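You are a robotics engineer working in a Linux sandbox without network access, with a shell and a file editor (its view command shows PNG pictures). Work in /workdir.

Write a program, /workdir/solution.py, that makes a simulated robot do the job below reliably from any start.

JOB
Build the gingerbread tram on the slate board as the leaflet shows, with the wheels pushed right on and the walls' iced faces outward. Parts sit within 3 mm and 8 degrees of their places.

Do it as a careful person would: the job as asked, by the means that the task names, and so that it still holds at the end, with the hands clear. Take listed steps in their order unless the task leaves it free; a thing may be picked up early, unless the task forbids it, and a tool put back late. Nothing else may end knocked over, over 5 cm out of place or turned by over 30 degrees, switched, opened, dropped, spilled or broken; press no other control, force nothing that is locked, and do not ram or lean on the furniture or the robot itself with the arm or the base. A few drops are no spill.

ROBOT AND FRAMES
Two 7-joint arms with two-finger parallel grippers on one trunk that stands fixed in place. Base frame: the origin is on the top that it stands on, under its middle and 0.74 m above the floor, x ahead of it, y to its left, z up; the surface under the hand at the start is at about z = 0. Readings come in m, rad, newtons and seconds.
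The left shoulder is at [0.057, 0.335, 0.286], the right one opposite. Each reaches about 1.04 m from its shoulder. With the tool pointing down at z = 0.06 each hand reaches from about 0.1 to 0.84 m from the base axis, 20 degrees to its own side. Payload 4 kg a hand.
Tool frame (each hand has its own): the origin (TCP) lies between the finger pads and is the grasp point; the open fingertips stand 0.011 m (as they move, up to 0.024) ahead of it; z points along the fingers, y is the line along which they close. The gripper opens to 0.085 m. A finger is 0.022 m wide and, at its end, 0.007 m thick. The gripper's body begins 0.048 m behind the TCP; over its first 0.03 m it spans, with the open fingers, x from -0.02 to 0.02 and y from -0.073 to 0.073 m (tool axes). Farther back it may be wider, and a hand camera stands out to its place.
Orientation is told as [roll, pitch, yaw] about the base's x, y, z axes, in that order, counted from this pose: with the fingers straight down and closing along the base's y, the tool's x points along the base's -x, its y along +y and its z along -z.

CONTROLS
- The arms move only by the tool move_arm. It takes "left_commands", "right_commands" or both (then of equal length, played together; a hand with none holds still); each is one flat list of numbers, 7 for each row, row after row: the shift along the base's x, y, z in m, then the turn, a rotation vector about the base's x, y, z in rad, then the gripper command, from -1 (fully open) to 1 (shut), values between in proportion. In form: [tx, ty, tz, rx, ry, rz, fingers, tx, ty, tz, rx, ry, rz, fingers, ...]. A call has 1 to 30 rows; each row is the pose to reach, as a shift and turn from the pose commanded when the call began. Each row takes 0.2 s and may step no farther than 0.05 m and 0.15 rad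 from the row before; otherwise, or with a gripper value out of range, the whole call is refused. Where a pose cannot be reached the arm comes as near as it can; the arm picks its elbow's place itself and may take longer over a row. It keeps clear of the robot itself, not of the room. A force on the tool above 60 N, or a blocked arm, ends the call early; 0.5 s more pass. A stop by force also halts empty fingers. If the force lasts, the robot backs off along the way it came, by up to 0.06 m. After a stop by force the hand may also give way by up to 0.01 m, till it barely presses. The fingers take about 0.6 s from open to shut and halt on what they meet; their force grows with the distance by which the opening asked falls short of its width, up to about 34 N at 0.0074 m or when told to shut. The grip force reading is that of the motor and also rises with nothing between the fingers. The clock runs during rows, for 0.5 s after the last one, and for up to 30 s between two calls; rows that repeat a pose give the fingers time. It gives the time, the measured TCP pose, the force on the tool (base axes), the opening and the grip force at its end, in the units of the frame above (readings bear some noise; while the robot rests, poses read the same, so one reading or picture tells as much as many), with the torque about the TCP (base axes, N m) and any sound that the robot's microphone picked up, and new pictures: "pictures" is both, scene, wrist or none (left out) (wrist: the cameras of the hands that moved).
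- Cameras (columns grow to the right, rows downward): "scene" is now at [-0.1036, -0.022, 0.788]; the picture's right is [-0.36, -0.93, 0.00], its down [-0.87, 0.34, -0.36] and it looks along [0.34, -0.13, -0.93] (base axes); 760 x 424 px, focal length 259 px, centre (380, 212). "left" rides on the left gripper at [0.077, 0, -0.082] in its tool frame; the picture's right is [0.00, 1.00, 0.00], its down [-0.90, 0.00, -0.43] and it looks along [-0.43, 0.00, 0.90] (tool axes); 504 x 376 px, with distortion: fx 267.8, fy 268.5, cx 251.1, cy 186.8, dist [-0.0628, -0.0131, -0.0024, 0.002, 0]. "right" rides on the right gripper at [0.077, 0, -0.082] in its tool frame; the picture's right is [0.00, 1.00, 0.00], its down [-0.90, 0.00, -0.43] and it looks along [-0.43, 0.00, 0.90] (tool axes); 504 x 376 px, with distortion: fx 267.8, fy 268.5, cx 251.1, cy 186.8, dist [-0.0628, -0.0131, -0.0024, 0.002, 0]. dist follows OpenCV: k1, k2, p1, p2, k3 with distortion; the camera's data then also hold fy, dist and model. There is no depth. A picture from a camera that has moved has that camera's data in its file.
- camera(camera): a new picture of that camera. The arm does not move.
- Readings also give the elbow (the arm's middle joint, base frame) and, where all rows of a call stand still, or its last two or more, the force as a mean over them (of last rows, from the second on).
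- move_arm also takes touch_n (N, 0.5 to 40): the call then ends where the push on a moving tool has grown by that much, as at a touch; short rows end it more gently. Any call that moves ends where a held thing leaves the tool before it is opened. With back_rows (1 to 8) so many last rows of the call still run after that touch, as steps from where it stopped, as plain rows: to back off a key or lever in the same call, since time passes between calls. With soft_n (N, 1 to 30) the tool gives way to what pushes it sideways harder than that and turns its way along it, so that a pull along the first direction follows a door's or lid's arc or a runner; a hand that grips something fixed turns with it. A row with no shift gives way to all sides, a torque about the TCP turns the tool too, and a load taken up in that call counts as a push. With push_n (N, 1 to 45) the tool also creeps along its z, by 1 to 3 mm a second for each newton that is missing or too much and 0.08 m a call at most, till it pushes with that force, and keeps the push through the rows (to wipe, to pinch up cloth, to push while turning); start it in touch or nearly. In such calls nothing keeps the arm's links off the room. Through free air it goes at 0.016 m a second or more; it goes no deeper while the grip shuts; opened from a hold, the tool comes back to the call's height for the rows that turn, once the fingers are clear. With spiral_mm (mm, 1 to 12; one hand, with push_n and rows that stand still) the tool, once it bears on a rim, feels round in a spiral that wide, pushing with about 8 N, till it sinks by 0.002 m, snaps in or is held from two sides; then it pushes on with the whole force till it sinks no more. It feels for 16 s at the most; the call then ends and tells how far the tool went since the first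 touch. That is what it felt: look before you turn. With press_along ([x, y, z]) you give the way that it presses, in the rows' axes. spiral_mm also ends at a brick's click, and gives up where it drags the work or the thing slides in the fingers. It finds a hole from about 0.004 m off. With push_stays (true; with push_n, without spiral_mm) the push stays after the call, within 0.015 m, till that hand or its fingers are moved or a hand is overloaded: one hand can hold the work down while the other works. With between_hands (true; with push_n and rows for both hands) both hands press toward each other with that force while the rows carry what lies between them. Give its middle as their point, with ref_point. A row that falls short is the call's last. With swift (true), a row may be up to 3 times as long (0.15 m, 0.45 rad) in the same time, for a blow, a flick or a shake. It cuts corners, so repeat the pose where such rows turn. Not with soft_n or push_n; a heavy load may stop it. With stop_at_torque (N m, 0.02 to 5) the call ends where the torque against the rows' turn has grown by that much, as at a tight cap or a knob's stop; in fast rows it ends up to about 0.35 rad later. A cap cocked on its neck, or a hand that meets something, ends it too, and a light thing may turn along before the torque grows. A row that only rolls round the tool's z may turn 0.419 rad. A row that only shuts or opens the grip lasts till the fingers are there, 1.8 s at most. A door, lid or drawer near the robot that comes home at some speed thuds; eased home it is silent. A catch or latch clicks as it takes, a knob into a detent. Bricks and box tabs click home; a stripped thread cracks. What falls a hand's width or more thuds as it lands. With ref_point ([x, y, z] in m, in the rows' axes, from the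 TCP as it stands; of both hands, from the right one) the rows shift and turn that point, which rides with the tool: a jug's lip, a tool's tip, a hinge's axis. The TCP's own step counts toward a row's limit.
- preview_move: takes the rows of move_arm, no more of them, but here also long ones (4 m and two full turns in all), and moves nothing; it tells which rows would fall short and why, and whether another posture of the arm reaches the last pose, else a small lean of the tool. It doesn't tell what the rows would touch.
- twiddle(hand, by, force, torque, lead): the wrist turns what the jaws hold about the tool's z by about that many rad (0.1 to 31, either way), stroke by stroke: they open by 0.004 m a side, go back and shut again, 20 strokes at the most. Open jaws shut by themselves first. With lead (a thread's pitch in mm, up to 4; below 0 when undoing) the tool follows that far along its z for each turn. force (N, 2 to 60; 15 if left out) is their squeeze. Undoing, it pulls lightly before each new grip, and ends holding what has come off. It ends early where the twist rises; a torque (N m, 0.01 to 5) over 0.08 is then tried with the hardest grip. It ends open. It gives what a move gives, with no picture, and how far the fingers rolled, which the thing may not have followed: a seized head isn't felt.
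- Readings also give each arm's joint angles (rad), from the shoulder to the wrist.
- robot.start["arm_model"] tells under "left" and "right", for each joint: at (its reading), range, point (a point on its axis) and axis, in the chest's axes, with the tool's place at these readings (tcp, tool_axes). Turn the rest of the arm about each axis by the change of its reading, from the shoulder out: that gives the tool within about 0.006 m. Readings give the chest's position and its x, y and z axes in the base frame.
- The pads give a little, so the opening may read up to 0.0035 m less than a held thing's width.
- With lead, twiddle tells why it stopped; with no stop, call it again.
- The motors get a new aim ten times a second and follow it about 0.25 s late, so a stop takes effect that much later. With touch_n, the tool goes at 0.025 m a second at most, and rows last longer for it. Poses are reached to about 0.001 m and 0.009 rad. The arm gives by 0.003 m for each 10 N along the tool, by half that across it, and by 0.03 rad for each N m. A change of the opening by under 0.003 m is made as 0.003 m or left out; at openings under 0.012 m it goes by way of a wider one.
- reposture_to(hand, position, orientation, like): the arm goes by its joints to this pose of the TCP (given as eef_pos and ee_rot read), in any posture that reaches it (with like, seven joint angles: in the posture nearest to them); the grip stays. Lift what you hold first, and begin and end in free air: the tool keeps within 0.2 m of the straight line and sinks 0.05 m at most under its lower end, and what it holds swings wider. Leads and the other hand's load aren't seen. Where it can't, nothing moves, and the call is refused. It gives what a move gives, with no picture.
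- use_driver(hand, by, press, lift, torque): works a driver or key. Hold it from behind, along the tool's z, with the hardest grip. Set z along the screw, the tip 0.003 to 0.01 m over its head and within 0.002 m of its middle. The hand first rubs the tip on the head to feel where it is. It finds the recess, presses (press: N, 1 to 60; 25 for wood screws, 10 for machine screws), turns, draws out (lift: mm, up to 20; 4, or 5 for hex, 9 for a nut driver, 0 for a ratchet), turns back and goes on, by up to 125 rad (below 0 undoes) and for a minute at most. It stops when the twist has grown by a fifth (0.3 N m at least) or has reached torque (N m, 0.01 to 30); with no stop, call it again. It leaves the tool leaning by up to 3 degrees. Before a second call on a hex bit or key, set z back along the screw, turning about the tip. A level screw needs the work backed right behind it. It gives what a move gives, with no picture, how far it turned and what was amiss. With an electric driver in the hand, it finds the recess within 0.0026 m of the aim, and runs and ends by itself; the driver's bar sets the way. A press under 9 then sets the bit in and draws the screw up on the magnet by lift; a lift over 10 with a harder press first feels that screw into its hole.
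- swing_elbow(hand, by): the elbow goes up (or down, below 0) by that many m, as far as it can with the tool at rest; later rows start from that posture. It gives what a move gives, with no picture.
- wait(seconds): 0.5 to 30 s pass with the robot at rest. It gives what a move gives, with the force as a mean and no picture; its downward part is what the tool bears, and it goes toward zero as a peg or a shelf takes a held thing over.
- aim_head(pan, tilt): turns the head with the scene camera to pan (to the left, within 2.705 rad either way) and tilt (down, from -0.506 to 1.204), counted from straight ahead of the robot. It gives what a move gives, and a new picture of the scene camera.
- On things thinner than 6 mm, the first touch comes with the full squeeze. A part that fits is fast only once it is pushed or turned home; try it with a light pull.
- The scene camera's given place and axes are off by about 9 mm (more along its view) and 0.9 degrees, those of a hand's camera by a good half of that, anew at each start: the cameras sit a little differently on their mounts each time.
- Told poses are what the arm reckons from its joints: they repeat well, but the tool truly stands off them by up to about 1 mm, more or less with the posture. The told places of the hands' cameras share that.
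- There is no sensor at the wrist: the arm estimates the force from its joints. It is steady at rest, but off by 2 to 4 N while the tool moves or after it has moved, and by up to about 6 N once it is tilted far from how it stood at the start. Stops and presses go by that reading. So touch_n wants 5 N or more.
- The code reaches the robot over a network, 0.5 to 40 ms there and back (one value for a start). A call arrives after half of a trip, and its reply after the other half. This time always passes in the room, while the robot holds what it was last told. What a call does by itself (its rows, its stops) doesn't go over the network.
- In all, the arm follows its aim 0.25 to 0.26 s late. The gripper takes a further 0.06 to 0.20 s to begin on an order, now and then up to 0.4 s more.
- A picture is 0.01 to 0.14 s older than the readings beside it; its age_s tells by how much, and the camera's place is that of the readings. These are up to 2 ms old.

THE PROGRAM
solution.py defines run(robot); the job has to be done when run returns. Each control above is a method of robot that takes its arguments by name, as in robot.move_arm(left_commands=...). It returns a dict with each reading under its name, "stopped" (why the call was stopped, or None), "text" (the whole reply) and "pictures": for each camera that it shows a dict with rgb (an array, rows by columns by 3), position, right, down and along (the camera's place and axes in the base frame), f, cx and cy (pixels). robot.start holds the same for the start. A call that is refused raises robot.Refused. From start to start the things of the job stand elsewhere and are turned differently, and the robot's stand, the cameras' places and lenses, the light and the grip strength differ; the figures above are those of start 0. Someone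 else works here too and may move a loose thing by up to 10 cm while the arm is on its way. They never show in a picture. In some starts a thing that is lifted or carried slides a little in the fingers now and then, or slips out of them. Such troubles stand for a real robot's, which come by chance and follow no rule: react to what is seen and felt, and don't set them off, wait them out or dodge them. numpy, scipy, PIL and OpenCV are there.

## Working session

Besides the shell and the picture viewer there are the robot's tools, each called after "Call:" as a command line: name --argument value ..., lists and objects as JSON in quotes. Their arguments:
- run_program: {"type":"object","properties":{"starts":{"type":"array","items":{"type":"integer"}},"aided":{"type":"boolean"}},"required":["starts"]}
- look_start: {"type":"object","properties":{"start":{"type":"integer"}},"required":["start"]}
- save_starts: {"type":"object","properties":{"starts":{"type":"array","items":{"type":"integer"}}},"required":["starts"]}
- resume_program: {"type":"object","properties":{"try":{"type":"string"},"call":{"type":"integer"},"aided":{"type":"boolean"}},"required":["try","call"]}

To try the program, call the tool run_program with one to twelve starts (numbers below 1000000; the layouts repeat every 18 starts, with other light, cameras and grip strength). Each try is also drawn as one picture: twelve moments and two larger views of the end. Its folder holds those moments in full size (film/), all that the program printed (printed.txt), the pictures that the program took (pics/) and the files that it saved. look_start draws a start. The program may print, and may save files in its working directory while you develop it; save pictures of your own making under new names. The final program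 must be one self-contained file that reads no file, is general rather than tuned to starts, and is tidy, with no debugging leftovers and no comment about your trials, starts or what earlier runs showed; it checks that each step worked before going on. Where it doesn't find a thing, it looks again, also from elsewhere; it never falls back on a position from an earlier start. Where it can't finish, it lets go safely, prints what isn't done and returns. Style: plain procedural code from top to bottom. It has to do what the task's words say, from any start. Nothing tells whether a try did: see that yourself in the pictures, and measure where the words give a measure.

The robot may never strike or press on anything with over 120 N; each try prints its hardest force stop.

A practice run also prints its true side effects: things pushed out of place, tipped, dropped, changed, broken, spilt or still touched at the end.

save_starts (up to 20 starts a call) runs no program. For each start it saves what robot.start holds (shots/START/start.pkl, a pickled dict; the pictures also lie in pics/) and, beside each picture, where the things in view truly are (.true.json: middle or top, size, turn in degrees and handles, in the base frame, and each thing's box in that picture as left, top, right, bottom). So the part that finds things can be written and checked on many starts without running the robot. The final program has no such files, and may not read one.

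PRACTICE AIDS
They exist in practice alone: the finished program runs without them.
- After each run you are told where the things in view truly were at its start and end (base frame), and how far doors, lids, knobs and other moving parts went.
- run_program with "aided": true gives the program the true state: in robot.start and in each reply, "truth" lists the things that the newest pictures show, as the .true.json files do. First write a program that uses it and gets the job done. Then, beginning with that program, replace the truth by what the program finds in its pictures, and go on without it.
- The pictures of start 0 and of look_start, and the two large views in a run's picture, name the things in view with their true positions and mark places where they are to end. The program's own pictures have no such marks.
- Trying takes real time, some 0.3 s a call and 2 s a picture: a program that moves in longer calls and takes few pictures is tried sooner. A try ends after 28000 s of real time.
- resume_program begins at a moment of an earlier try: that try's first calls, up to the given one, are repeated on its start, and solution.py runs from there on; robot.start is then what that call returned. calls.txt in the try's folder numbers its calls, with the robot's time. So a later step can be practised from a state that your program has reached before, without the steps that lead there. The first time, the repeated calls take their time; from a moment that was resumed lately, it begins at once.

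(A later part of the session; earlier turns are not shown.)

```bash
cd /workdir; cat src/e_world.py
```

```text
# ---------------------------------------------------------------- where things are

NOWHERE = frame(9.0)
HALF_TURN = at(yaw=180)
TABLE_SPOTS = [(x, s * y) for x, y in ((0.42, 0.2), (0.15, 0.15), (0.28, 0.48)) for s in BOTH]
SOLID, POSE, CARRIER = {}, {}, {}
for stand, (stand_solid, contents) in STANDING.items():
    SOLID.update({stand: stand_solid, **{name: solid for name, (solid, _) in contents.items()}})
    POSE.update({stand: NOWHERE, **{name: NOWHERE @ own for name, (_, own) in contents.items()}})
    CARRIER.update({name: stand for name in contents})

# How far a fit may stray from its guess: three shifts, then three turns.
ROUGHLY = [15 * MM, 15 * MM, 3 * MM, 0.008, 0.008, 0.15]
ON_TABLE = [3 * MM, 3 * MM, 1.5 * MM, 0.004, 0.004, 0.03]
SLIGHTLY = [0.6 * MM] * 3 + [0.003, 0.003, 0.004]
SHOVED = [4 * MM, 4 * MM, 0.4 * MM, 0.002, 0.002, 0.03]
SEATED = [1 * MM, 1 * MM, 0.5 * MM, 0.02, 0.02, 0.02]
TUMBLED = [10 * MM] * 3 + [0.2] * 3


def lost(name):
    return POSE[name][0, 3] > NOWHERE[0, 3] / 2


def load_of(carrier):
    return [name for name in CARRIER if CARRIER[name] == carrier]


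def group(name):
    """The thing that stands on the table with this one in it, followed by all that it carries."""
    root = CARRIER.get(name, name)
    return [root] + load_of(root)


def as_rigid(names):
    return [(SOLID[name], inv(POSE[names[0]]) @ POSE[name]) for name in names]


def all_but(names):
    return [(SOLID[name], POSE[name]) for name in POSE if name not in names and CARRIER.get(name) not in HANDS]


def put(names, pose):
    """Notes that the first of these things is at this pose, and the others with it."""
    change = pose @ inv(POSE[names[0]])
    POSE.update({name: change @ POSE[name] for name in names})


def least_gap(centres, radii, bodies):
    """The least gap between a heap of balls and the bodies, the robot or the table; below 0 where they overlap."""
    gaps = list(centres[:, 2] - radii)
    for solid, pose in [*bodies, (ROBOT_POSTS, np.eye(4))]:
        own = place(inv(pose), centres)
        near = norm(own - own.clip(solid['low'], solid['high'])) < radii + 0.01
        for p, (centre, radius) in itertools.product(solid['prisms'], zip(own[near], radii[near])):
            u, v, w = centre[p['axes']]
            beside = -cv2.pointPolygonTest(p['start'].astype(np.float32), (u, v), True)
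            beyond = max(p['low'][2] - w, w - p['high'][2])
            gaps.append((np.hypot(beside, beyond) if min(beside, beyond) > 0 else max(beside, beyond)) - radius)
    return min(gaps)


def clearance(pose, opening, bodies, load=()):
    """The least gap around the hand and its load."""
    gap, tip = opening / 2 / MM, fingertip_lead(opening) / MM
    balls = [(x, s * (gap + r), tip - back, r) for s in BOTH for back, r in ((4, 4), (12, 6), (22, 7), (32, 7))
             for x in (r - 11, 0, 11 - r)]
    balls += [(x, s * (gap + y), tip - 0.5, 0.5) for s in BOTH for x in (-10.5, 10.5) for y in (0.5, 6.5)]
    balls += [(0, s * y, z, r) for s in BOTH for y, z, r in ((gap + 16, tip - 48, 16), (52, -66, 22), (18, -68, 20))]
    balls += [(0, 0, -115, 48), (0, 0, -175, 48), (80, 0, -88, 25), (55, 0, -100, 22)]
    balls = np.array(balls + [(*corner / MM, 5) for name in load for corner in corners([(SOLID[name], POSE[name])])]) * MM
    return least_gap(place(pose, balls[:, :3]), balls[:, 3], bodies)


def awkwardness(hand, pose):
    """How hard it is for the hand to come down to this pose (over 1: no use)."""
    return max(posture(hand, p)[1] for p in (pose, raised(pose, TRAVEL_HEIGHT)))


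def free_pose(hand, pose):
    """Whether the hand can take this pose, with room around it and its load."""
    return clearance(pose, FULLY_OPEN, all_but([]), load_of(hand)) > 0.003 and awkwardness(hand, pose) < 1


def lookouts(hand, pose, distance, asides):
    """Those of the poses behind and beside this one that the hand can take."""
    poses = [behind(pose, distance, aside) for aside in asides]
    return [p for p in poses if free_pose(hand, p)] or [behind(pose, distance)]


def look(hand):
    """A picture from the hand's camera, in which the fingers and what they hold are known to be in the way."""
    call('camera', camera=hand)
    view = make_view(NOW['pictures'][hand], MOUNT[hand])
    view['hand'], view['tool'] = hand, tool(hand)
    view['hidden'] = [(SOLID[name], tool(h) @ POSE[name]) for h in HANDS for name in load_of(h)]
    view['hidden'] += [(gripper(NOW[h + '_grip_width']), tool(h)) for h in HANDS] + [(WRIST, tool(other(hand)))]
    return view


def looking_at(point, yaw, height, lean):
    """The upright tool pose whose camera is at this height and sees the point at this angle from straight down."""
    return frame(*point[:2], 0, yaw) @ frame(0.077 - height * np.tan(lean), 0, height - 0.082) @ DOWN


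def look_down_at(point, height=0.38):
    """A picture of a point on the table from above, with the hand that gets there most easily."""
    options = []
    for hand, turn in itertools.product(HANDS, np.radians(range(0, 360, 45))):
        yaw = wrap(yaw_of(POSE['board']) + turn)
        goal = looking_at(point, yaw, height, 0.3)
        cost = awkwardness(hand, goal) + 0.1 * abs(yaw) + 0.5 * abs(np.sin(turn)) - SIDE[hand] * point[1] + len(load_of(hand))
        options.append((cost + 9 * (clearance(goal, FULLY_OPEN, all_but([]), load_of(hand)) < 0.01), hand, goal))
    for _, hand, goal in sorted(options, key=lambda option: option[0])[:3]:
        try:
            travel(hand, goal)
        except Refusal:
            continue
        if not load_of(hand):
            set_fingers(hand, FULLY_OPEN)
        return look(hand)
    raise Trouble('no hand gets there')


def fit(views, names, spread, reaches=(4, 2, 2), guess=None):
    """Fits the pose of these things as one. The spread counts along level axes."""
    guess = POSE[names[0]] if guess is None else guess
    level = frame(*guess[:3, 3], yaw_of(guess))
    found = refine(views, moved(as_rigid(names), inv(level) @ guess), level, spread, all_but(names), reaches)
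    return dict(found, pose=found['pose'] @ inv(level) @ guess)


def merit(found):
    return found['count'] * found['share']


def shows(views, names, pose):
    """Whether the colours in the pictures bear out that these things are at this pose."""
    share = favour(views, moved(as_rigid(names), pose), [], all_but(names))
    NOTE('  shows', names[0], share)
    return share > 0.6


def convincing(views, names, found):
    """Whether nearly all of the fit's edges are there, or most of them and the colours too, and it isn't a known twin."""
    if any(solid is SOLID[names[0]] and norm((pose - found['pose'])[:3, 3]) < 8 * MM for solid, pose in all_but(names)):
        return False
    if found['share'] > 0.85 and found['count'] >= 60:
        return True
    return found['share'] > 0.5 and found['count'] >= 10 and shows(views, names, found['pose'])


def spot(view, names, last, radius):
    """Finds things that were at the last pose, and may have been shifted and turned since. Gives their fit, or None."""
    best = fit([view], names, ROUGHLY, (8, 4, 2, 2), last)
    if best['share'] < 0.7 or best['count'] < 15:
        attitude = frame(*-last[:2, 3]) @ last
        rest = dict(view, hidden=view['hidden'] + all_but(names))
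        for _, pose in search(rest, moved(as_rigid(names), attitude), last[:2, 3], radius, np.radians(range(-90, 90, 10)))[:4]:
            best = max(best, fit([view], names, ROUGHLY, (10, 6, 3, 2), pose @ attitude), key=merit)
    NOTE('  spot', names[0], as_six(inv(last) @ best['pose']) / MM, best['share'], best['count'])
    return best if convincing([view], names, best) else None


def set_right(view, board_as_seen):
    """The view with its camera moved so that it shows the board where the board is known to be."""
    change = POSE['board'] @ inv(board_as_seen)
    return dict(view, camera=change @ view['camera'], hidden=moved(view['hidden'], change))


def look_from_head():
    """A picture of the whole table, set right by the board once that is known."""
    for hand in HANDS:
        park(hand)
    call('aim_head', pan=0.0, tilt=1.08)
    view = make_view(NOW['pictures']['scene'], np.eye(4))
    found = None if lost('board') else spot(view, group('board'), POSE['board'], 0.04)
    return set_right(view, found['pose']) if found else view


def new_views(points, seen):
    """A new picture of each of these points that a hand can get to."""
    for point in points:
        try:
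            seen.append(look_down_at(point))
        except Trouble as trouble:
            print(f'No picture from there: {trouble}')
            continue
        yield seen[-1]


def close_views(points, seen):
    """The two nearest pictures by the hands that show these points; then a new one."""
    clear = [view for view in seen if 'tool' in view and within(view, project(view, points)).all()
             and np.isinf(cast(view['hidden'], view['camera'][:3, 3], points - view['camera'][:3, 3])[0]).all()]
    yield from sorted(clear, key=lambda view: norm(view['camera'][:3, 3] - points.mean(0)))[:2]
    yield from new_views([points.mean(0)], seen)


def overviews(seen):
    """Pictures of the table to search in: the head's, then the hands'. The head's is kept first among the seen ones."""
    if not seen:
        seen.append(look_from_head())
    yield seen[0]
    yield from new_views(TABLE_SPOTS, seen)


def find(name, seen):
    """Searches the whole table for a thing that stands on it, and makes sure of it with a hand's camera."""
    names = group(name)
    put(names, NOWHERE)
    two_faced = 'wall' in name or name == 'board' and len(names) > 1
    yaws = np.radians(range(-30, 31, 6) if name == 'leaflet' else range(0, 360 if two_faced else 180, 12))
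    for overview in overviews(seen):
        for score, guess in search_table(dict(overview, hidden=overview['hidden'] + all_but(names)), as_rigid(names), yaws):
            NOTE('guess', name, float(score), guess[:2, 3] / MM)
            for view in [overview] if name == 'leaflet' else close_views(corners(moved(as_rigid(names), guess)), seen):
                fits = [spot(view, names, guess @ turn, 0.05) for turn in (np.eye(4), HALF_TURN)[:1 + two_faced]]
                best = max(filter(None, fits), key=merit, default=None)
                if best and best['share'] > 0.65:
                    put(names, best['pose'])
                    return
    raise Trouble(f'the {name} is nowhere to be seen')


def look_around(point, height):
    """Pictures of a point from above and from the corners around it, compared with all that is known to be there."""
    views = [look_down_at(point, height)]
    hand = views[0]['hand']
    middle = AIM[hand]
    for ahead, aside in ((0.2, 0.4), (-0.3, 0.4), (-0.3, -0.4), (0.2, -0.4)):
        corner = middle @ frame(ahead * height, aside * height)
        if all(free_pose(hand, shifted(corner, k * (AIM[hand] - corner)[:3, 3])) for k in (0, 0.33, 0.67)):
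            if move(hand, corner):
                raise Trouble(NOW['stopped'])
            views.append(look(hand))
    SHOW('around', views)
    return [with_gains(view, all_but([])) for view in views]


def fit_fallen(views, name, point):
    """Fits the part, in whatever attitude, around this point. Gives the fit that accounts best for the pictures, or None."""
    def judged(guess):
        found = fit(views, [name], TUMBLED, (5, 3, 2, 2), guess)
        return dict(found, gain=gain(views, surface, found['pose'][None, :3, :3], found['pose'][None, :3, 3])[0] * found['share'] ** 0.5)

    solid, surface = SOLID[name], skin(SOLID[name])
    middle = frame(*(solid['low'] + solid['high']) / 2)
    fits = [judged(guess) for guess in tumble(views, solid, point)[:10]]
    best = max(fits, key=lambda found: found['gain'])
    fits += [judged(best['pose'] @ middle @ at(yaw=yaw, roll=roll) @ inv(middle)) for yaw in (0, 180) for roll in (0, 180)]
    best = max(fits, key=lambda found: found['gain'])
    NOTE('fallen', name, (round(best['share'], 2), best['count']), place(best['pose'] @ middle, [0, 0, 0]) / MM, 'up', best['pose'][2, :3], [(round(f['share'], 2), int(f['gain'] * 1e4)) for f in fits])
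    return best if best['count'] >= 30 and convincing(views, [name], best) else None


def find_fallen(name, near):
    """Searches for a part that may lie anywhere and anyhow, beginning near this point."""
    for centre in [near, *TABLE_SPOTS]:
        try:
            for point in strays(look_around(centre, 0.38), SOLID[name], centre, 0.25):
                views = look_around(point, point[2] + 0.25)
                SHOW(name + ' close', views)
                for closer in strays(views, SOLID[name], point, 0.12)[:1]:
                    found = fit_fallen(views, name, closer)
                    if found:
                        POSE[name] = found['pose']
                        SHOW(name + ' fallen', views)
                        return
        except Trouble as trouble:
            print(f'No picture from there: {trouble}')
    raise Trouble(f'the {name} is nowhere to be seen')


def calibrate(hand):
    """Learns how the hand's camera sits on its mount from pictures of the board, taken from several sides."""
    views, edges = [], []
    for yaw, height, lean, aside in ((-1.5, 0.36, 0.25, 0), (-0.1, 0.26, 0.4, 0.1), (1.3, 0.26, 0.25, 0), (-2.9, 0.26, 0.4, -0.1)):
        centred = looking_at(POSE['board'][:3, 3], SIDE[hand] * yaw, height, lean)
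        travel(hand, lookouts(hand, centred, 0, (SIDE[hand] * aside, -SIDE[hand] * aside))[0])
        view = look(hand)
        found = spot(view, ['board'], POSE['board'], 0.12)
        if found is None:
            raise Trouble('the board is not where it was seen')
        found = fit([view], ['board'], [5 * MM] * 3 + [0.03] * 3, guess=found['pose'])
        views.append(view)
        edges.append(match_edges(view, BOARD, found['pose'], view['hidden'], 2))
        POSE['board'] = frame(*found['pose'][:2, 3], 0, yaw_of(found['pose']))

    def errors(x):
        return np.concatenate([misfit(view, found, POSE['board'] @ nudge(x[6:]), view['told'] @ nudge(x[:6]))
                               for view, found in zip(views, edges)])

    x, spread = np.zeros(12), np.array([6 * MM] * 3 + [0.012] * 3 + [20 * MM, 20 * MM, 0.02 * MM, 0.001, 0.001, 0.1])
    for tolerance in (20, 1.5):
        x, _ = solve(errors, np.concatenate([found['weight'] for found in edges]), x, spread, tolerance)
    NOTE('calibrate', hand, x / MM, np.median(np.abs(errors(x))), len(errors(x)))
    if np.mean(np.abs(errors(x)) < 1.5) < 0.85:
        raise Trouble('the pictures of the board disagree')
    MOUNT[hand] = nudge(x[:6])
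    POSE['board'] = POSE['board'] @ nudge(x[6:])
    return [dict(view, camera=view['told'] @ MOUNT[hand]) for view in views]


def survey():
    """Sets both hands' cameras right and finds the things on the table."""
    seen, waiting = [], list(HANDS)
    for _ in range(6):
        try:
            if lost('board'):
                find('board', [])
            while waiting:
                seen += calibrate(waiting[0])
                waiting.pop(0)
            seen.insert(0, look_from_head())
            break
        except Trouble as trouble:
            print(f'Looking again: {trouble}')
            POSE['board'] = NOWHERE
    else:
        raise Trouble('the cameras could not be set right')
    for name in list(STANDING)[1:]:
        try:
            find(name, seen)
        except Trouble as trouble:
            print(f'Left for later: {trouble}')
    SHOW('survey', seen)
```

```bash
cd /workdir; sed -n 1,330p src/f_build.py
```

```text
# ---------------------------------------------------------------- choosing a grip

# 'in': how far from home the part first touches the tram and where it has caught (mm), and the push that it needs (N).
# 'ends': how far its openings lie from its middle (mm).
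# 'holds', best first: the point between the pads, the axis along which they close, the part's width there, and how far
# the fingertips may go beyond the point (mm).
KINDS = {
    'wheel': {'in': (15, 7, 11), 'ends': 0, 'holds': [((0, 0, 0), 'x', 28, 7), ((0, 0, 8), 'y', 11, 10)]},
    'floor': {'in': (13, 7.5, 14), 'ends': 32,
              'holds': [*[((x, 0, 5), 'y', 54, 8) for x in (0, 45, -45)], ((0, 20, 5), 'z', 10, 6)]},
    'end wall': {'in': (14, 6, 12), 'ends': 0,
                 'holds': [((0, 0, 44), 'x', 74, 7), ((0, 0, 56), 'y', 6, 9), ((0, 0, 0), 'y', 6, 9),
                           *[((s * 26, 0, 30), 'z', 60, 7) for s in BOTH]]},
    'side wall': {'in': (60, 22, 12), 'ends': 70,
                  'holds': [*[((x, 0, z), 'y', 6, 14) for z in (53, 7) for x in (0, 40, -40)],
                            *[((x, 0, 30), 'z', 60, 7) for x in (20, -20, 58, -58)]]},
    'roof': {'in': (16, 8, 12), 'ends': 70,
             'holds': [((0, 0, 13), 'y', 30, 6), *[((s * 45, 0, 3), 'y', 56, 8) for s in BOTH], ((0, 22, 3), 'z', 6, 6)]},
    'sign': {'in': (10, 2, 11), 'ends': 0,
             'holds': [((0, 0, 9), 'x', 34, 8), ((0, 0, 9), 'y', 15, 8), ((0, 0, 9), 'z', 18, 8)]},
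    'pantograph': {'in': (13, 5, 11), 'ends': 0,
                   'holds': [((0, 0, 24), 'y', 6, 10), ((0, 0, 19), 'slant', 39, 7), ((0, 0, 19), 'x', 50, 7),
                             ((0, 0, 12.5), 'z', 51, 7), ((0, 0, -6), 'x', 16, 4), ((0, 0, -5), 'y', 6, 12)]}}
CLOSING = {'x': at(yaw=90), 'y': at(), 'z': at(roll=90), 'slant': at(pitch=39) @ at(yaw=90)}
ASIDES = (0, 8.3, -8.3, 11.5, -11.5)
OPEN_AIR = frame(1, 0, 1)
ATTEMPTS = 12

# Guesses at a slide in the fingers (mm down, degrees of swing), and shifts (mm) for a part that has missed its opening.
SLIDES = [(0, 0), (4, 0), (2, 7), (2, -7), (9, 0), (2, 15), (2, -15), (8, 10), (8, -10), (-5, 0), (2, 25), (2, -25)]
PECKS = [(0, 0), (0, 0), (1.2, 0), (-1.2, 0), (0, 1.1), (0, -1.1), (2.3, 0), (-2.3, 0)]

# The leaflet's steps: the part, its place on the board, and the parts that take it.
STEPS = [*[(f'wheel {k + 1}', at(x, y, 31.4, 0 if y > 0 else 180), ['board'])
           for k, (x, y) in enumerate(rectangle(64, 39.4))],
         ('floor', at(0, 0, 46), ['board']),
         ('end wall 1', at(70, 0, 56, -90), ['floor']), ('end wall 2', at(-70, 0, 56, 90), ['floor']),
         ('side wall 1', at(0, 23, 56), ['end wall 1', 'end wall 2']),
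         ('side wall 2', at(0, -23, 56, 180), ['end wall 1', 'end wall 2']),
         ('roof', at(0, 0, 116), ['end wall 1', 'end wall 2', 'side wall 1', 'side wall 2']),
         ('sign 1', at(70, 0, 122, -90), ['roof', 'end wall 1']), ('sign 2', at(-70, 0, 122, 90), ['roof', 'end wall 2']),
         ('pantograph', at(0, 0, 136), ['roof'])]
PLACE = {'board': np.eye(4), **{name: pose for name, pose, _ in STEPS}}
SUPPORTS = {name: supports for name, _, supports in STEPS}


def kind(name):
    return name.rstrip(' 1234')


def alike_turns(name):
    """The turns that leave the part as it looks."""
    if kind(name) == 'wheel':
        return [at(yaw=yaw, pitch=spin) for yaw in (0, 180) for spin in range(0, 360, 45)]
    return [np.eye(4)] if 'wall' in name else [np.eye(4), HALF_TURN]


def grips(name, hand):
    """Every way for the hand to hold the part. It is cheaper with the camera on the side of the outer face."""
    for (rank, (centre, axis, width, depth)), (k, turn), lean, aside, flip in itertools.product(
            enumerate(KINDS[kind(name)]['holds']), enumerate(alike_turns(name)), range(0, 360, 15), ASIDES, (0, 180)):
        hold = at(*centre) @ CLOSING[axis] @ at(pitch=lean) @ at(aside, yaw=flip) @ DOWN
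        hold = behind(hold, fingertip_lead(width * MM) - depth * MM)
        for play in (16, 9):
            yield {'key': (hand, rank, k, lean, aside, flip), 'hand': hand, 'turn': turn, 'hold': hold, 'width': width * MM,
                   'depth': depth * MM, 'opening': min((width + play) * MM, FULLY_OPEN),
                   'cost': 0.6 * (rank > 0) + 0.012 * aside ** 2 + 0.3 * (play < 16) + 0.8 * max(-hold[1, 0], 0)}


def cleared(name, grip, stations, obstacles=()):
    """The grip made just shallow enough to touch nothing but the part at each of these poses of it, and its cost then."""
    def gaps(back, openings, own):
        return (clearance(behind(pose @ grip['hold'], back), opening, [*bodies, (SOLID[name], pose @ own)])
                for opening in openings for pose in stations)

    def fits(back):
        return all(gap > 0.7 * MM for gap in gaps(back, (grip['opening'], grip['width'] + 2 * MM), np.eye(4)))

    back, bodies = grip['depth'], [*all_but([name]), *obstacles]
    if not fits(back):
        return dict(grip, cost=np.inf)
    for step in (8 * MM, 4 * MM, 2 * MM, 1 * MM, 0.5 * MM):
        if back - step > -0.1 * MM and fits(back - step):
            back -= step
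    hold = behind(grip['hold'], back)
    cost = grip['cost'] + 0.6 * (back / grip['depth']) ** 2 + 100 * max(0.004 - min(gaps(back + 0.004, [grip['opening']], NOWHERE)), 0)
    cost += 2 * sum(awkwardness(grip['hand'], pose @ hold) for pose in stations if pose[2, 3] < OPEN_AIR[2, 3] / 2)
    return dict(grip, hold=hold, cost=cost)


def by_cost(options, judge, limit):
    """The options from the cheapest up. The judge adds the cost that takes long to work out, once an option may be next."""
    queue = sorted((option['cost'], k, False, option) for k, option in enumerate(options))
    while queue and queue[0][0] < limit:
        _, k, judged, option = heapq.heappop(queue)
        if judged:
            yield option
        else:
            option = judge(option)
            heapq.heappush(queue, (option['cost'], k, True, option))


def choose_second_grip(name, first, held):
    """The other hand's best grip, fit for its place, on a part that is held at this pose in the first grip."""
    end = POSE['board'] @ PLACE[name]
    giving_hand = [(solid, OPEN_AIR) for solid in (gripper(first['width']), gripper(first['opening']), WRIST)]
    options = [dict(grip, cost=grip['cost'] + 3 * tilt(end @ grip['hold']), final=True)
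               for grip in grips(name, other(first['hand'])) if tilt(end @ grip['hold']) < 0.6]
    return next(by_cost(options, lambda grip: cleared(name, grip, [OPEN_AIR @ held @ grip['turn'], end], giving_hand), 4), None)


def choose_grip(name, tried):
    """The best hand and hold for the part as it lies: one that also reaches its place, or else one to pass it on from."""
    options, end = [], POSE['board'] @ PLACE[name]
    for grip in itertools.chain(*(grips(name, hand) for hand in HANDS)):
        start = POSE[name] @ grip['turn']
        leans = tilt(start @ grip['hold']), tilt(end @ grip['hold'])
        cost = grip['cost'] + 1.5 * leans[0] + 0.5 * abs(start[1, 3] - SIDE[grip['hand']] * 0.3) + 0.4 * tried.count(grip['key'])
        if leans[0] < 0.9:
            options.append(dict(grip, cost=cost + 2.5, final=False))
        if leans[0] < 0.9 and leans[1] < 0.6:
            options.append(dict(grip, cost=cost + 1.5 * leans[1], final=True))
    for grip in by_cost(options, lambda grip: cleared(name, grip, [POSE[name] @ grip['turn'], end][:1 + grip['final']]), 9):
        if grip['final'] or choose_second_grip(name, grip, inv(grip['turn'] @ grip['hold'])):
            NOTE('grip', name, grip['key'], grip['cost'], grip['final'], grip['hold'][:3, 3] / MM)
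            return grip
    return None


# ---------------------------------------------------------------- taking a part

def lose(name):
    CARRIER.pop(name, None)
    POSE[name] = NOWHERE


def close_on(name, grip, pose):
    """Brings the open fingers round the part, which is at this pose, and closes them gently."""
    hand, goal = grip['hand'], pose @ grip['hold']
    move(hand, goal, step=0.005, touch_n=10)
    if norm((tool(hand) - goal)[:3, 3]) > 3 * MM:
        raise Trouble(f'the fingers have met something on their way to the {name}')
    width = set_fingers(hand, max(grip['width'] - 5 * MM, grip['width'] / 2))
    NOTE('width', width / MM, NOW[hand + '_finger_force'], NOW[hand + '_ft_force'])
    if not holding(hand) or width > grip['width'] + 2 * MM:
        raise Trouble(f'the fingers have missed the {name}')
    POSE[name], CARRIER[name] = inv(tool(hand)) @ pose, hand


def measure(name, hand, hold, hover):
    """Finds the part anew from beside and above it, as someone may have moved it or its holder."""
    names, planned = group(name), POSE[name] @ hold
    aside = 0.06 * np.sign(planned[:3, 1] @ POSE[name][:3, 1] + 0.5)
    travel(hand, lookouts(hand, planned, 0.08, (aside, -aside))[0], planned)
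    views = [look(hand)]
    found = spot(views[0], names, POSE[names[0]], 0.13)
    if found is None:
        SHOW(name + ' unseen', views)
        put(names, NOWHERE)
        raise Trouble(f'the {names[0]} is not where it was seen')
    put(names, found['pose'])
    change = way_between(planned, POSE[name] @ hold)
    if norm(change[:3]) > 10 * MM or norm(change[3:]) > 0.15:
        raise Trouble(f'the {names[0]} has been moved')
    turned = POSE[name] @ HALF_TURN
    if 'wall holder' in names[0] and favour(views, [(SOLID[name], turned)], [(SOLID[name], POSE[name])], all_but([name])) > 0.5:
        POSE[name] = turned
        raise Trouble(f'the {name} has its iced face the other way')

    go(hand, behind(POSE[name] @ hold, max(hover, 0.07)), behind(POSE[name] @ hold, hover))
    views.append(look(hand))
    if fit(views[1:], names, ON_TABLE)['share'] < 0.4:
        SHOW(name + ' gone', views)
        raise Trouble(f'the {names[0]} has been moved')
    put(names, fit(views, names, ON_TABLE)['pose'])
    found = fit(views, [name], SEATED)
    NOTE('part', name, as_six(inv(POSE[name]) @ found['pose']) / MM, found['share'], found['count'], 'z', POSE[names[0]][2, 3] / MM)
    if found['share'] < 0.5:
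        SHOW(name + ' unclear', views)
        lose(name)
        raise Trouble(f'the {name} is not as expected')
    POSE[name] = found['pose']
    SHOW(name + ' pick', views)


def pick(name, grip, just_seen):
    """Takes the part and lifts it. One that has just been seen from all round needs only a glance."""
    hand, hold = grip['hand'], grip['turn'] @ grip['hold']
    hover = fingertip_lead(grip['opening']) + 8 * MM - corners([(SOLID[name], inv(hold))])[:, 2].min()
    OPENING[hand] = grip['opening']
    if just_seen:
        travel(hand, behind(POSE[name] @ hold, max(hover, 0.07)), POSE[name] @ hold)
        go(hand, behind(POSE[name] @ hold, hover))
        found = fit([look(hand)], [name], SEATED, (6, 3, 2))
        NOTE('glance', name, as_six(inv(POSE[name]) @ found['pose']) / MM, found['share'], found['count'])
        if found['share'] > 0.6:
            POSE[name] = found['pose']
    else:
        measure(name, hand, hold, hover)
    grip['from'] = POSE[name] @ grip['turn']
    go(hand, behind(POSE[name] @ hold, hover))
    close_on(name, grip, grip['from'])
    go(hand, above(AIM[hand], 0.025), step=0.004)


def release(hand):
    """Opens the fingers a little and draws them back from whatever they held."""
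    for name in load_of(hand):
        POSE[name] = tool(hand) @ POSE[name] if holding(hand) else NOWHERE
        del CARRIER[name]
    set_fingers(hand, max(NOW[hand + '_grip_width'] + 9 * MM, 15 * MM))
    move(hand, behind(AIM[hand], 0.05), step=0.015)


def choose_meeting(name, giver, grip):
    """Poses high over the table in which the giver can hold the part out and the other hand can take this grip."""
    def judge(option):
        poses = (giver, option['give']), (grip['hand'], option['take'])
        if min(clearance(pose, FULLY_OPEN, all_but([]), load_of(hand)) for hand, pose in poses) < 0.01:
            return dict(option, cost=np.inf)
        return dict(option, cost=option['cost'] + sum(posture(hand, behind(pose, back))[1] for hand, pose in poses for back in (0, 0.12)))

    options = []
    for heading, lean, spin in itertools.product((60, 90, 120), (55, 80), range(0, 360, 45)):
        give = frame(0.38, 0, 0.29) @ at(yaw=SIDE[giver] * heading) @ at(pitch=lean) @ at(yaw=spin) @ DOWN
        take = give @ POSE[name] @ grip['turn'] @ grip['hold']
        options.append({'give': give, 'take': take, 'cost': tilt(take)})
    return next(by_cost(options, judge, 6), None)


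def hand_over(name, old):
    """Passes the part to the other hand, in a grip that suits its place. Gives that grip."""
    giver, taker = old['hand'], other(old['hand'])
    go(giver, raised(AIM[giver], TRAVEL_HEIGHT))
    follow(name, giver, [look(giver)])
    grip = choose_second_grip(name, old, POSE[name])
    meeting = grip and choose_meeting(name, giver, grip)
    if not meeting:
        raise Trouble(f'the other hand has no way to take the {name}')
    give, take = meeting['give'], meeting['take']
    NOTE('second grip', grip['key'], grip['cost'], meeting['cost'])

    OPENING[taker] = grip['opening']
    swing(giver, behind(give, 0.12))
    swing(taker, behind(take, 0.12))
    go(giver, give)
    go(taker, behind(take, 0.05))
    SHOW(name + ' meet', [look(taker), look(giver)])
    try:
        close_on(name, grip, tool(giver) @ POSE[name] @ grip['turn'])
    except Trouble:
        release(taker)
        raise
    set_fingers(giver, old['opening'])
    move(giver, behind(give, 0.12), step=0.015)
    bottom = corners([(SOLID[name], old['from'])])[:, 2].min()
    grip['from'] = frame(*old['from'][:2, 3], bottom - SOLID[name]['low'][2], yaw_of(POSE['board'] @ PLACE[name]))
    return grip


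def thin(hand):
    """Whether the hand holds a part by its faces, so that its own camera sees only a narrow side."""
    return NOW[hand + '_grip_width'] < 20 * MM


def look_across(hand):
    """A picture of the hand's load over the tram, taken from the side by the other hand, if it can get there."""
    watcher, centre = other(hand), tool(hand)
    if norm((tool(watcher) - centre)[:3, 3]) > 0.3:
        options = []
        for yaw in -SIDE[watcher] * np.radians(range(40, 141, 20)):
            pose = raised(frame(*centre[:3, 3], yaw) @ frame(-0.16, 0, 0.12, pitch=-0.35) @ DOWN, TRAVEL_HEIGHT)
            if clearance(pose, FULLY_OPEN, all_but([])) > 0.01:
                options.append((posture(watcher, pose)[1] + 2 * abs(pose[:3, 1] @ centre[:3, 1]) ** 2, pose))
        for _, pose in sorted(options, key=lambda option: option[0])[:3]:
            OPENING[watcher] = FULLY_OPEN
            try:
                swing(watcher, pose)
                break
            except Trouble as trouble:
                print(f'No picture from there: {trouble}')
        else:
            return []
    view = look(watcher)
    found = fit([view], group('board'), ON_TABLE, (6, 3, 2, 2))
    NOTE('across', as_six(inv(POSE['board']) @ found['pose']) / MM, found['share'], found['count'])
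    return [set_right(view, found['pose'])] if found['share'] > 0.5 else []


def follow(name, hand, views):
    """Fits the part's pose in the fingers, where it may have slid or swung. False if it can't be made out."""
    if not holding(hand):
        raise Trouble(f'the {name} has slipped out of the fingers')
    pads, part = views[0]['tool'], [(SOLID[name], POSE[name])]
    bare = [dict(view, hidden=[body for body in view['hidden'] if body[0] is not SOLID[name]]) for view in views]
    steady = refine(bare, part, pads, [0.6 * MM, 1.2 * MM, 0.6 * MM, 0.004, 0.01, 0.004], all_but([]), (4, 2, 2))
    best, least = steady, 1.15 * merit(steady)
    for depth, pitch in SLIDES[:0 if thin(hand) and len(views) == 1 else None]:
        if best['share'] > (0.9 if (depth, pitch) in SLIDES[:4] else 0.65):
            break
        slid = refine(bare, part, pads @ at(z=depth, pitch=pitch), [2.5 * MM, 0.7 * MM, 3 * MM, 0.004, 0.08, 0.004], all_but([]), (9, 4, 2, 2))
        if merit(slid) > max(least, merit(best)) and slid['share'] > 0.5:
            best = slid
    NOTE('held' if best is steady else 'SLID', name, as_six(inv(pads) @ best['pose']) / MM, best['share'], best['count'], steady['share'], len(views))
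    POSE[name] = inv(pads) @ best['pose'] @ POSE[name]
    return best['share'] > 0.45 or thin(hand) and len(views) == 1


def pushes(name):
    """Level pushes on the part's sides that nothing blocks, first those that leave the most room around it."""
    def room(way):
        return np.minimum(obstacles.query((points + way)[:, :2])[0], 0.02).mean()

    def judge(option):
        deepest = min(least_gap(points + k * option['way'], np.zeros(len(points)), others) for k in (0.3, 0.65, 1))
        return option if deepest > resting - 2 * MM else dict(option, cost=np.inf)

    others, (points, _, areas) = all_but([name]), skin(SOLID[name])
    points, sideways = place(POSE[name], points), areas @ POSE[name][:3, :3].T / norm(areas)[:, None] * (1, 1, 0)
    edges = np.vstack([place(pose, solid['edges'][:, 0]) for solid, pose in others])
    obstacles = KDTree(edges[edges[:, 2] > points[:, 2].min() + 4 * MM, :2])
    resting, options = least_gap(points, np.zeros(len(points)), others), []
    flanks = {(*(point // 0.012), *side.round(1)): (point, side) for point, side in zip(points, sideways) if norm(side) > 0.6}
    for (point, side), length, slant in itertools.product(flanks.values(), (0.025, 0.05, 0.085), (0, 35, -35)):
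        way = place(at(yaw=slant), -length * side / norm(side))
        lever = abs(np.cross(point - points.mean(0), way)[2]) / length
        if np.all((point + 2 * way)[:2].clip(*TABLE) == (point + 2 * way)[:2]):
            options.append({'point': point, 'way': way, 'cost': 0.012 * length + 0.1 * lever + 0.002 * bool(slant) - room(way)})
```

```bash
cd /workdir; sed -n 331,630p src/f_build.py; cat dev/hooks.py dev/x7.py
```

```text
    return by_cost(options, judge, 0.01 - room(0))


def push_clear(name):
    """Pushes a fallen part away from whatever hems it in, with the shut fingers."""
    def judge(option):
        pose = option['pose']
        if (any(clearance(behind(pose, back), 0, all_but([])) < 1 * MM for back in (0, 0.015, 0.04))
                or any(clearance(shifted(pose, k * way), 0, all_but([name])) < 1 * MM for k in (0.4, 0.8, 1.2))):
            return dict(option, cost=np.inf)
        return dict(option, cost=option['cost'] + sum(awkwardness(option['hand'], p) for p in (pose, shifted(pose, way))))

    for option in itertools.islice(pushes(name), 100):
        point, way = option['point'], option['way']
        tips = frame(*point, np.arctan2(way[1], way[0])) @ at(-18, 0, -1)
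        leans = [(0, 0, 0), (3, 0, 0), (4, -20, 0), (4, 0, 20), (4, 0, -20), (6, 0, 35), (6, 0, -35)]
        options = [{'hand': hand, 'pose': tips @ at(z=z, pitch=pitch, roll=roll) @ at(yaw=yaw) @ behind(DOWN, fingertip_lead(0)),
                    'cost': z / 10 + 0.2 * (yaw % 180 == 0) + 0.5 * abs(point[1] - SIDE[hand] * 0.3)}
                   for hand, (z, pitch, roll), yaw in itertools.product(HANDS, leans, range(0, 360, 90))]
        best = next(by_cost(options, judge, 2.5), None)
        if best:
            break
    else:
        raise Trouble(f'there is no way to get at the {name}')
    hand, pose = best['hand'], best['pose']
    NOTE('drag', name, hand, best['cost'], place(inv(POSE[name]), point) / MM, way / MM, tilt(pose))
    OPENING[hand] = 0
    travel(hand, behind(pose, 0.1), pose, shifted(pose, way))
    set_fingers(hand, 0)
    if not move(hand, pose, step=0.005, touch_n=8):
        move(hand, shifted(pose, way * (1 + 9 * MM / norm(way))), step=0.004, touch_n=10)
    NOTE('dragged', (tool(hand) - pose)[:3, 3] / MM, NOW[hand + '_ft_force'], NOW['stopped'])
    move(hand, behind(shifted(AIM[hand], -3 * MM * way / norm(way)), 0.05), step=0.01)


# ---------------------------------------------------------------- setting a part in

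def way_out(name):
    """The direction in which the part would come off the tram."""
    return POSE['board'][:3, :3] @ PLACE[name][:3, 1 if kind(name) == 'wheel' else 2]


def look_at_place(name, hand, clear):
    """Carries the part over the tram and takes pictures from both sides of its place."""
    tram = group('board')
    for _ in range(3):
        if lost('board'):
            find('board', [])
        board = POSE['board']
        home = board @ PLACE[name] @ inv(POSE[name])
        poses = lookouts(hand, shifted(home, way_out(name) * clear), 0.05, (0.085, -0.085))
        travel(hand, *poses, home)
        views = [look(hand)]
        follow(name, hand, views)
        found = spot(views[0], tram, board, 0.13)
        put(tram, found['pose'] if found else NOWHERE)
        if norm(corners([(BOARD, board)]) - corners([(BOARD, POSE['board'])])).max() < 15 * MM:
            for pose in poses[1:]:
                go(hand, pose)
                views.append(look(hand))
            put(tram, fit(views, tram, ON_TABLE)['pose'])
            return [set_right(view, fit([view], tram, SLIGHTLY, (2, 2))['pose']) for view in views]
        SHOW(name + ' no board', views)
    raise Trouble('the board does not stay in sight')


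def judge_place(name, views):
    """Where the part belongs, judged by the parts that take it."""
    supports = SUPPORTS[name]
    near = fit(views, supports, [0.5 * MM] * 3 + [0.004, 0.004, 0.008], (2, 2))
    NOTE('place', POSE['board'][:3, 3] / MM, as_six(inv(POSE[supports[0]]) @ near['pose']) / MM, near['share'], near['count'])
    return near['pose'] @ inv(PLACE[supports[0]]) @ PLACE[name]


def look_closely(name, hand, earlier):
    """Measures the tram and the part in the fingers anew. Gives the part's place, or None if either is unclear."""
    view, before = look(hand), POSE['board']
    found = fit([view], group('board'), SHOVED, (12, 6, 3, 2))
    if found['share'] < 0.5:
        SHOW(name + ' lost tram', [view])
        return None
    put(group('board'), found['pose'])
    earlier[:] = [set_right(old, before) for old in earlier]
    views = [view] + (look_across(hand) if thin(hand) or KINDS[kind(name)]['ends'] else [])
    clear = follow(name, hand, views)
    SHOW(name + ' place', views)
    return judge_place(name, earlier + [view]) if clear else None


def line_up(hand, goal, tip, out):
    """The arm stops anywhere within its dead band, so it comes in anew till the part's tip is right over its place."""
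    for k in range(5):
        off = place(goal, tip) - place(tool(hand), tip)
        if k and norm(np.cross(off, out)) < (0.22 + 0.05 * k) * MM:
            break
        aim = shifted(goal, place(goal, tip) - goal[:3, 3] - tool(hand)[:3, :3] @ tip) if k else goal
        go(hand, shifted(aim, (2 * out + 1.5 * np.array([np.cos(2.4 * k), np.sin(2.4 * k), 0]) + UP) * MM), aim)


def at_distance(hand, home, out, distance):
    """The commanded pose, moved along the way out till it is so far from home."""
    return shifted(AIM[hand], out * (distance - (AIM[hand] - home)[:3, 3] @ out))


def push(hand, home, out, distance, force):
    """Pushes gently along the way in till the part is so far from home, or bears. Gives the distance that is left."""
    move(hand, at_distance(hand, home, out, distance), step=0.001, touch_n=force)
    NOTE('pushed', POSE['board'][:3, :3].T @ (tool(hand) - home)[:3, 3] / MM, NOW[hand + '_ft_force'])
    return (tool(hand) - home)[:3, 3] @ out


def has_caught(name, pose, goal):
    """Whether the part, at this pose, has entered at both its ends and stands straight."""
    ends = np.outer(BOTH, [KINDS[kind(name)]['ends'] * MM, 0, 0])
    off, out = place(pose, ends) - place(goal, ends), way_out(name)
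    NOTE('caught', name, off @ out / MM, norm(np.cross(off, out)) / MM, norm(way_between(goal, pose)[3:]))
    return (max(off @ out) < (KINDS[kind(name)]['in'][1] + 3.7) * MM and norm(np.cross(off, out)).max() < 4 * MM
            and norm(way_between(goal, pose)[3:]) < 0.12)


def insert(name, hand):
    """Starts the part into its opening, makes sure by sight that it has caught, and pushes it home."""
    touch, catch, force = np.multiply(KINDS[kind(name)]['in'], (MM, MM, 1))
    earlier = look_at_place(name, hand, touch + 5 * MM)
    entry = above(shifted(judge_place(name, earlier) @ inv(POSE[name]), way_out(name) * (touch + 4 * MM)), 4 * MM)
    go(hand, above(entry, 0.03), entry)
    for along, across in PECKS:
        goal = look_closely(name, hand, earlier)
        if goal is None:
            raise Trouble(f'the {name} and its place are not both to be seen')
        home, out = goal @ inv(POSE[name]), way_out(name)
        home = shifted(home, (along * np.cross(out, home[:3, 1]) + across * home[:3, 1]) * MM)
        tip = place(POSE[name], [0, 0, 0 if kind(name) == 'wheel' else SOLID[name]['low'][2]])
        line_up(hand, shifted(home, out * (touch + 3 * MM)), tip, out)
        push(hand, home, out, catch, 9)
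        goal = look_closely(name, hand, earlier)
        if goal is not None and has_caught(name, tool(hand) @ POSE[name], goal):
            if push(hand, goal @ inv(POSE[name]), out, -2.5 * MM, force) < 4 * MM:
                return
        go(hand, at_distance(hand, home, out, touch + 6 * MM), step=0.004)
    raise Trouble(f'the {name} does not go in')


def off_place(name, pose, goal):
    """How far the part at this pose stands proud, and how far astray it is otherwise; a turn of 7 degrees counts as 3 mm."""
    way = min((way_between(goal, pose @ turn) for turn in alike_turns(name)), key=lambda way: norm(way[3:]))
    return way[:3] @ way_out(name), max(norm(np.cross(way[:3], way_out(name))), 0.025 * norm(way[3:]))


def check(name, hand):
    """Measures by sight how far off its place the part is: infinitely far, if it isn't seen there."""
    park(other(hand))
    tram, views = group('board'), []
    for pose in lookouts(hand, AIM[hand], 0.03, (0.07, -0.07)):
        go(hand, pose)
        views.append(look(hand))
    found = fit(views, tram, ON_TABLE)
    if found['share'] < 0.5:
        put(tram, NOWHERE)
        return np.inf
    put(tram, found['pose'])
    views = [set_right(view, fit([view], tram, SLIGHTLY, (2, 2))['pose']) for view in views]
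    goal = judge_place(name, views)
    spread = [0.7 * MM, 3 * MM, 0.7 * MM] if kind(name) == 'wheel' else [0.7 * MM, 0.7 * MM, 3 * MM]
    found = fit(views, [name], spread + [0.03] * 3, (8, 4, 2), goal)
    there = found['share'] > 0.3 and shows(views, [name], found['pose'])
    NOTE('CHECK', name, as_six(inv(goal) @ found['pose']) / MM, found['share'], found['count'], there)
    SHOW(name + ' check', views)
    return max(off_place(name, found['pose'], goal)) if there else np.inf


def press(name):
    """Pushes a part that stands proud home with the fingertips, as pulling it off could take others along. Gives the hand."""
    def cost(option):
        hand, pose = option
        camera_inside = pose[:3, 0] @ end[:3, 1] < 0
        return awkwardness(hand, pose) + 0.3 * camera_inside + 9 * (clearance(pose, opening, all_but([name])) < 0)

    touch, _, force = np.multiply(KINDS[kind(name)]['in'], (MM, MM, 1))
    opening, end = 12 * MM, POSE['board'] @ PLACE[name]
    tips = at(0, 15.6, -4.6, roll=-25) if kind(name) == 'wheel' else frame(z=SOLID[name]['high'][2])
    poses = [end @ tips @ at(yaw=yaw) @ behind(DOWN, fingertip_lead(opening)) for yaw in (90, -90)]
    hand, pose = min(itertools.product(HANDS, poses), key=cost)
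    start = shifted(pose, way_out(name) * (touch + 8 * MM))
    OPENING[hand] = opening
    travel(hand, start, pose)
    move(hand, shifted(pose, way_out(name) * -2.5 * MM), step=0.001, touch_n=force)
    NOTE('PRESS', name, hand, (tool(hand) - pose)[:3, 3] @ way_out(name) / MM, NOW[hand + '_ft_force'])
    go(hand, start, raised(start, pose[2, 3] + 0.06), step=0.01)
    set_fingers(hand, 0.05)
    return hand


def is_home(name):
    """Whether a part that had to be searched for sits in its place after all, or does so once it is pressed."""
    proud, astray = off_place(name, POSE[name], POSE['board'] @ PLACE[name])
    NOTE('is home', name, proud / MM, astray / MM)
    if max(abs(proud), astray) < 2 * MM:
        return True
    return astray < 3 * MM and -3 * MM < proud < (KINDS[kind(name)]['in'][0] - 1) * MM and check(name, press(name)) < 3 * MM


# ---------------------------------------------------------------- the job

def put_back(name, grip):
    """Sets the part down where it was taken."""
    hand, goal = grip['hand'], grip['from'] @ inv(POSE[name])
    travel(hand, above(goal, 0.03))
    move(hand, above(goal, -2 * MM), step=0.002, touch_n=8)
    release(hand)


def locate(name, near):
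    """Finds the board and the part again if they are lost. True if the part had to be searched for on its own."""
    if lost('board'):
        find('board', [])
    if lost(name) and name in CARRIER:
        find(CARRIER[name], [])
    if not lost(name):
        return False
    find_fallen(name, near)
    if kind(name) == 'wheel':
        POSE[name] = POSE[name] @ frame(pitch=np.arctan2(POSE[name][2, 0], POSE[name][2, 2]))
    return True


def build(name):
    """Sets one part in, and begins again from whatever state a mishap leaves."""
    grip, tried, misses, near = None, [], 0, POSE['board'][:3, 3]
    for _ in range(ATTEMPTS):
        try:
            if grip and not (load_of(grip['hand']) and holding(grip['hand'])):
                release(grip['hand'])
            elif grip and tried.count(grip['key']) % 2 == 0:
                put_back(name, grip)
            if CARRIER.get(name) not in HANDS:
                grip, misses = None, misses + 1
                just_seen = locate(name, near)
                near = POSE[name][:3, 3]
                if just_seen and is_home(name):
                    break
                grip = choose_grip(name, tried)
                if not grip:
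                    push_clear(name)
                    raise Trouble(f'the {name} was hemmed in')
                pick(name, grip, just_seen)
                misses = 0
            if not grip['final']:
                grip = hand_over(name, grip)
            insert(name, grip['hand'])
            release(grip['hand'])
            fault = check(name, grip['hand'])
            if 2 * MM < fault < np.inf:
                fault = check(name, press(name))
            if fault < 3 * MM:
                break
            lose(name)
            raise Trouble(f'the {name} does not sit in its place')
        except Trouble as trouble:
            print(f'Trying the {name} again: {trouble}')
            NOTE('TROUBLE', name, trouble)
            if grip:
                SHOW(name + ' trouble', [look(grip['hand'])])
                tried.append(grip['key'])
                near = tool(grip['hand'])[:3, 3]
            if misses and misses % 3 == 0 and CARRIER.get(name) not in HANDS:
                lose(name)
            elif not grip:
                put(group(name), NOWHERE)
    else:
        if CARRIER.get(name) in HANDS:
            put_back(name, grip)
        raise Trouble(f'the {name} could not be set in')
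    POSE[name], CARRIER[name] = POSE['board'] @ PLACE[name], 'board'


def finish():
    """Takes the hands out of the way and tells what is left to do."""
    for hand in HANDS:
        try:
            if load_of(hand):
                move(hand, above(AIM[hand], -AIM[hand][2, 3]), step=0.015, touch_n=8)
                release(hand)
            park(hand)
        except Trouble as trouble:
            print(f'The {hand} hand stays where it is: {trouble}')
    missing = [name for name, _, _ in STEPS if CARRIER.get(name) != 'board']
    print('Not done: ' + ', '.join(missing) if missing else 'The tram is built.')


def run(robot):
    NOW.update(robot.start, robot=robot)
    AIM.update({hand: tool(hand) for hand in HANDS})
    try:
        survey()
        for name, _, _ in STEPS:
            build(name)
    except Trouble as trouble:
        print(f'Stopping: {trouble}')
    finish()


# ---- dev hooks
import time, pickle
np.set_printoptions(precision=2, suppress=True, linewidth=200)
_T0 = time.time(); _N = [0]
def NOTE(*a):
    print('[%d %.0f/%.0f]' % (_N[0], NOW.get('clock', 0), time.time() - _T0), *[('%.3f' % x if isinstance(x, float) else x) for x in a], flush=True, file=open('log.txt', 'a'))
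_call = call
def call(control, **k):
    _N[0] += 1
    return _call(control, **k)
_mv = make_view
def make_view(picture, mount):
    v = _mv(picture, mount); v['raw'] = picture['rgb']; v['n'] = _N[0]
    h = min(HANDS, key=lambda h: norm(tool(h)[:3, 3] - v['told'][:3, 3])); v['hand'] = h; v['width'] = NOW[h + '_grip_width']; v['tools'] = {k: (tool(k), NOW[k + '_grip_width']) for k in HANDS}
    return v
def overlay(v, bodies, sc=2):
    im = cv2.resize(v['raw'][:, :, ::-1].copy(), None, fx=sc, fy=sc, interpolation=cv2.INTER_CUBIC)
    eye = v['camera'][:3, 3]
    for solid, pose in bodies:
        pts = place(pose, solid['edges'][::2, 0]); px = project(v, pts); ok = within(v, px)
        if not ok.any(): continue
        pts, px = pts[ok], px[ok]
        d = cast([*bodies, *[b for b in v['hidden'] if b[0]['prisms'][0]['paint'] == PAINTS.index('finger')]], eye, pts - eye)[0]
        for x, y in ((px + 0.5) * sc - 0.5)[(1 - d) * norm(pts - eye) < 0.0006]: im[int(round(y)):int(round(y)) + 1 + (sc > 3), int(round(x)):int(round(x)) + 1 + (sc > 3)] = (255, 255, 0)
    return im[::-1, ::-1]
def SHOW(label, views):
    ims = [cv2.resize(overlay(v, all_but([]) + [(SOLID[n], tool(CARRIER[n]) @ POSE[n]) for n in POSE if CARRIER.get(n) in HANDS]), (1008, 752)) for v in views]
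    cv2.imwrite('s%03d_%s.jpg' % (_N[0], label.replace(' ', '_')), np.hstack(ims), [cv2.IMWRITE_JPEG_QUALITY, 92])
    names = {id(s): n for n, s in SOLID.items()}
    pickle.dump({'views': [{k: x for k, x in v.items() if k not in ('rgb', 'shares', 'hidden', 'fingers')} for v in views], 'POSE': dict(POSE), 'CARRIER': dict(CARRIER), 'MOUNT': dict(MOUNT), 'OPENING': dict(OPENING),
                 'NOW': {k: x for k, x in NOW.items() if k not in ('robot', 'pictures')}}, open('s%03d_%s.pkl' % (_N[0], label.replace(' ', '_')), 'wb'))
def restore(robot, f):
    d = pickle.load(open('/workdir/runs/' + f, 'rb'))
    NOW.update(d['NOW']); NOW.update(robot.start, robot=robot); POSE.update(d['POSE']); CARRIER.update(d['CARRIER']); MOUNT.update(d['MOUNT'])
    for h in HANDS: OPENING[h] = 0 if load_of(h) else NOW[h + '_grip_width']
    OPENING.update(d.get('OPENING', {})); AIM.update({h: tool(h) for h in HANDS})
    return d

# ---- drop harness: opens the fingers at a random point of some carries
ATTEMPTS = 7
CHANCE = {'wheel': 0.2, 'floor': 0.4, 'end wall': 0.3, 'side wall': 0.3, 'roof': 0.5, 'sign': 0.4, 'pantograph': 0.7}
_H = {'plan': {}, 'truth': {}}
_call7 = call
def call(control, **k):
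    hand = k.get('hand') or ('left' if 'left_commands' in k else 'right')
    load = load_of(hand) if control in ('move_arm', 'reposture_to') else []
    if load and _H['plan'].get(load[0]):
        _H['plan'][load[0]] -= 1
        if _H['plan'][load[0]] == 0:
            u = _H['rng'].uniform(0.15, 1)
            if control == 'move_arm':
                rows = np.reshape(k[hand + '_commands'], (-1, 7)); rows = rows[:max(1, int(round(u * len(rows))))]
                _call7(control, **{hand + '_commands': rows.ravel().tolist()})
            else:
                p = np.array(k['position']) * u + tool(hand)[:3, 3] * (1 - u)
                try: _call7(control, **dict(k, position=p.tolist()))
                except Refusal: pass
            for w in (min(NOW[hand + '_grip_width'] + 7 * MM, .085), OPENING[hand]):
                _call7('move_arm', **{hand + '_commands': [0, 0, 0, 0, 0, 0, float(1 - 2 * w / FULLY_OPEN)] * 3})
            NOTE('DROP', load[0], control, tool(hand)[:3, 3] / MM, 'board', place(inv(POSE['board']), tool(hand)[:3, 3]) / MM)
            AIM[hand] = tool(hand); NOW['stopped'] = 'the held thing left the tool (harness)'
            return NOW['stopped']
    return _call7(control, **k)
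_run7 = run
def run(robot):
    _H['rng'] = rng = np.random.default_rng(int(robot.start['pictures']['scene']['rgb'].sum()))
    for name, _, _ in STEPS:
        n = int(rng.choice([1, 2, 2, 3, 3, 3, 4, 4, 5, 5, 6, 6]))
        if rng.random() < CHANCE[kind(name)]: _H['plan'][name] = n
    _run7(robot)
_push7 = push
def push(hand, home, out, distance, force):
    name = load_of(hand)[0]
    if distance < 0 and _H['rng'].random() < SHORT:
        NOTE('DROP short', name)
        _push7(hand, home, out, min(5 * MM, (tool(hand) - home)[:3, 3] @ out), force)
        return 0
    return _push7(hand, home, out, distance, force)
SHORT = 0.3
```

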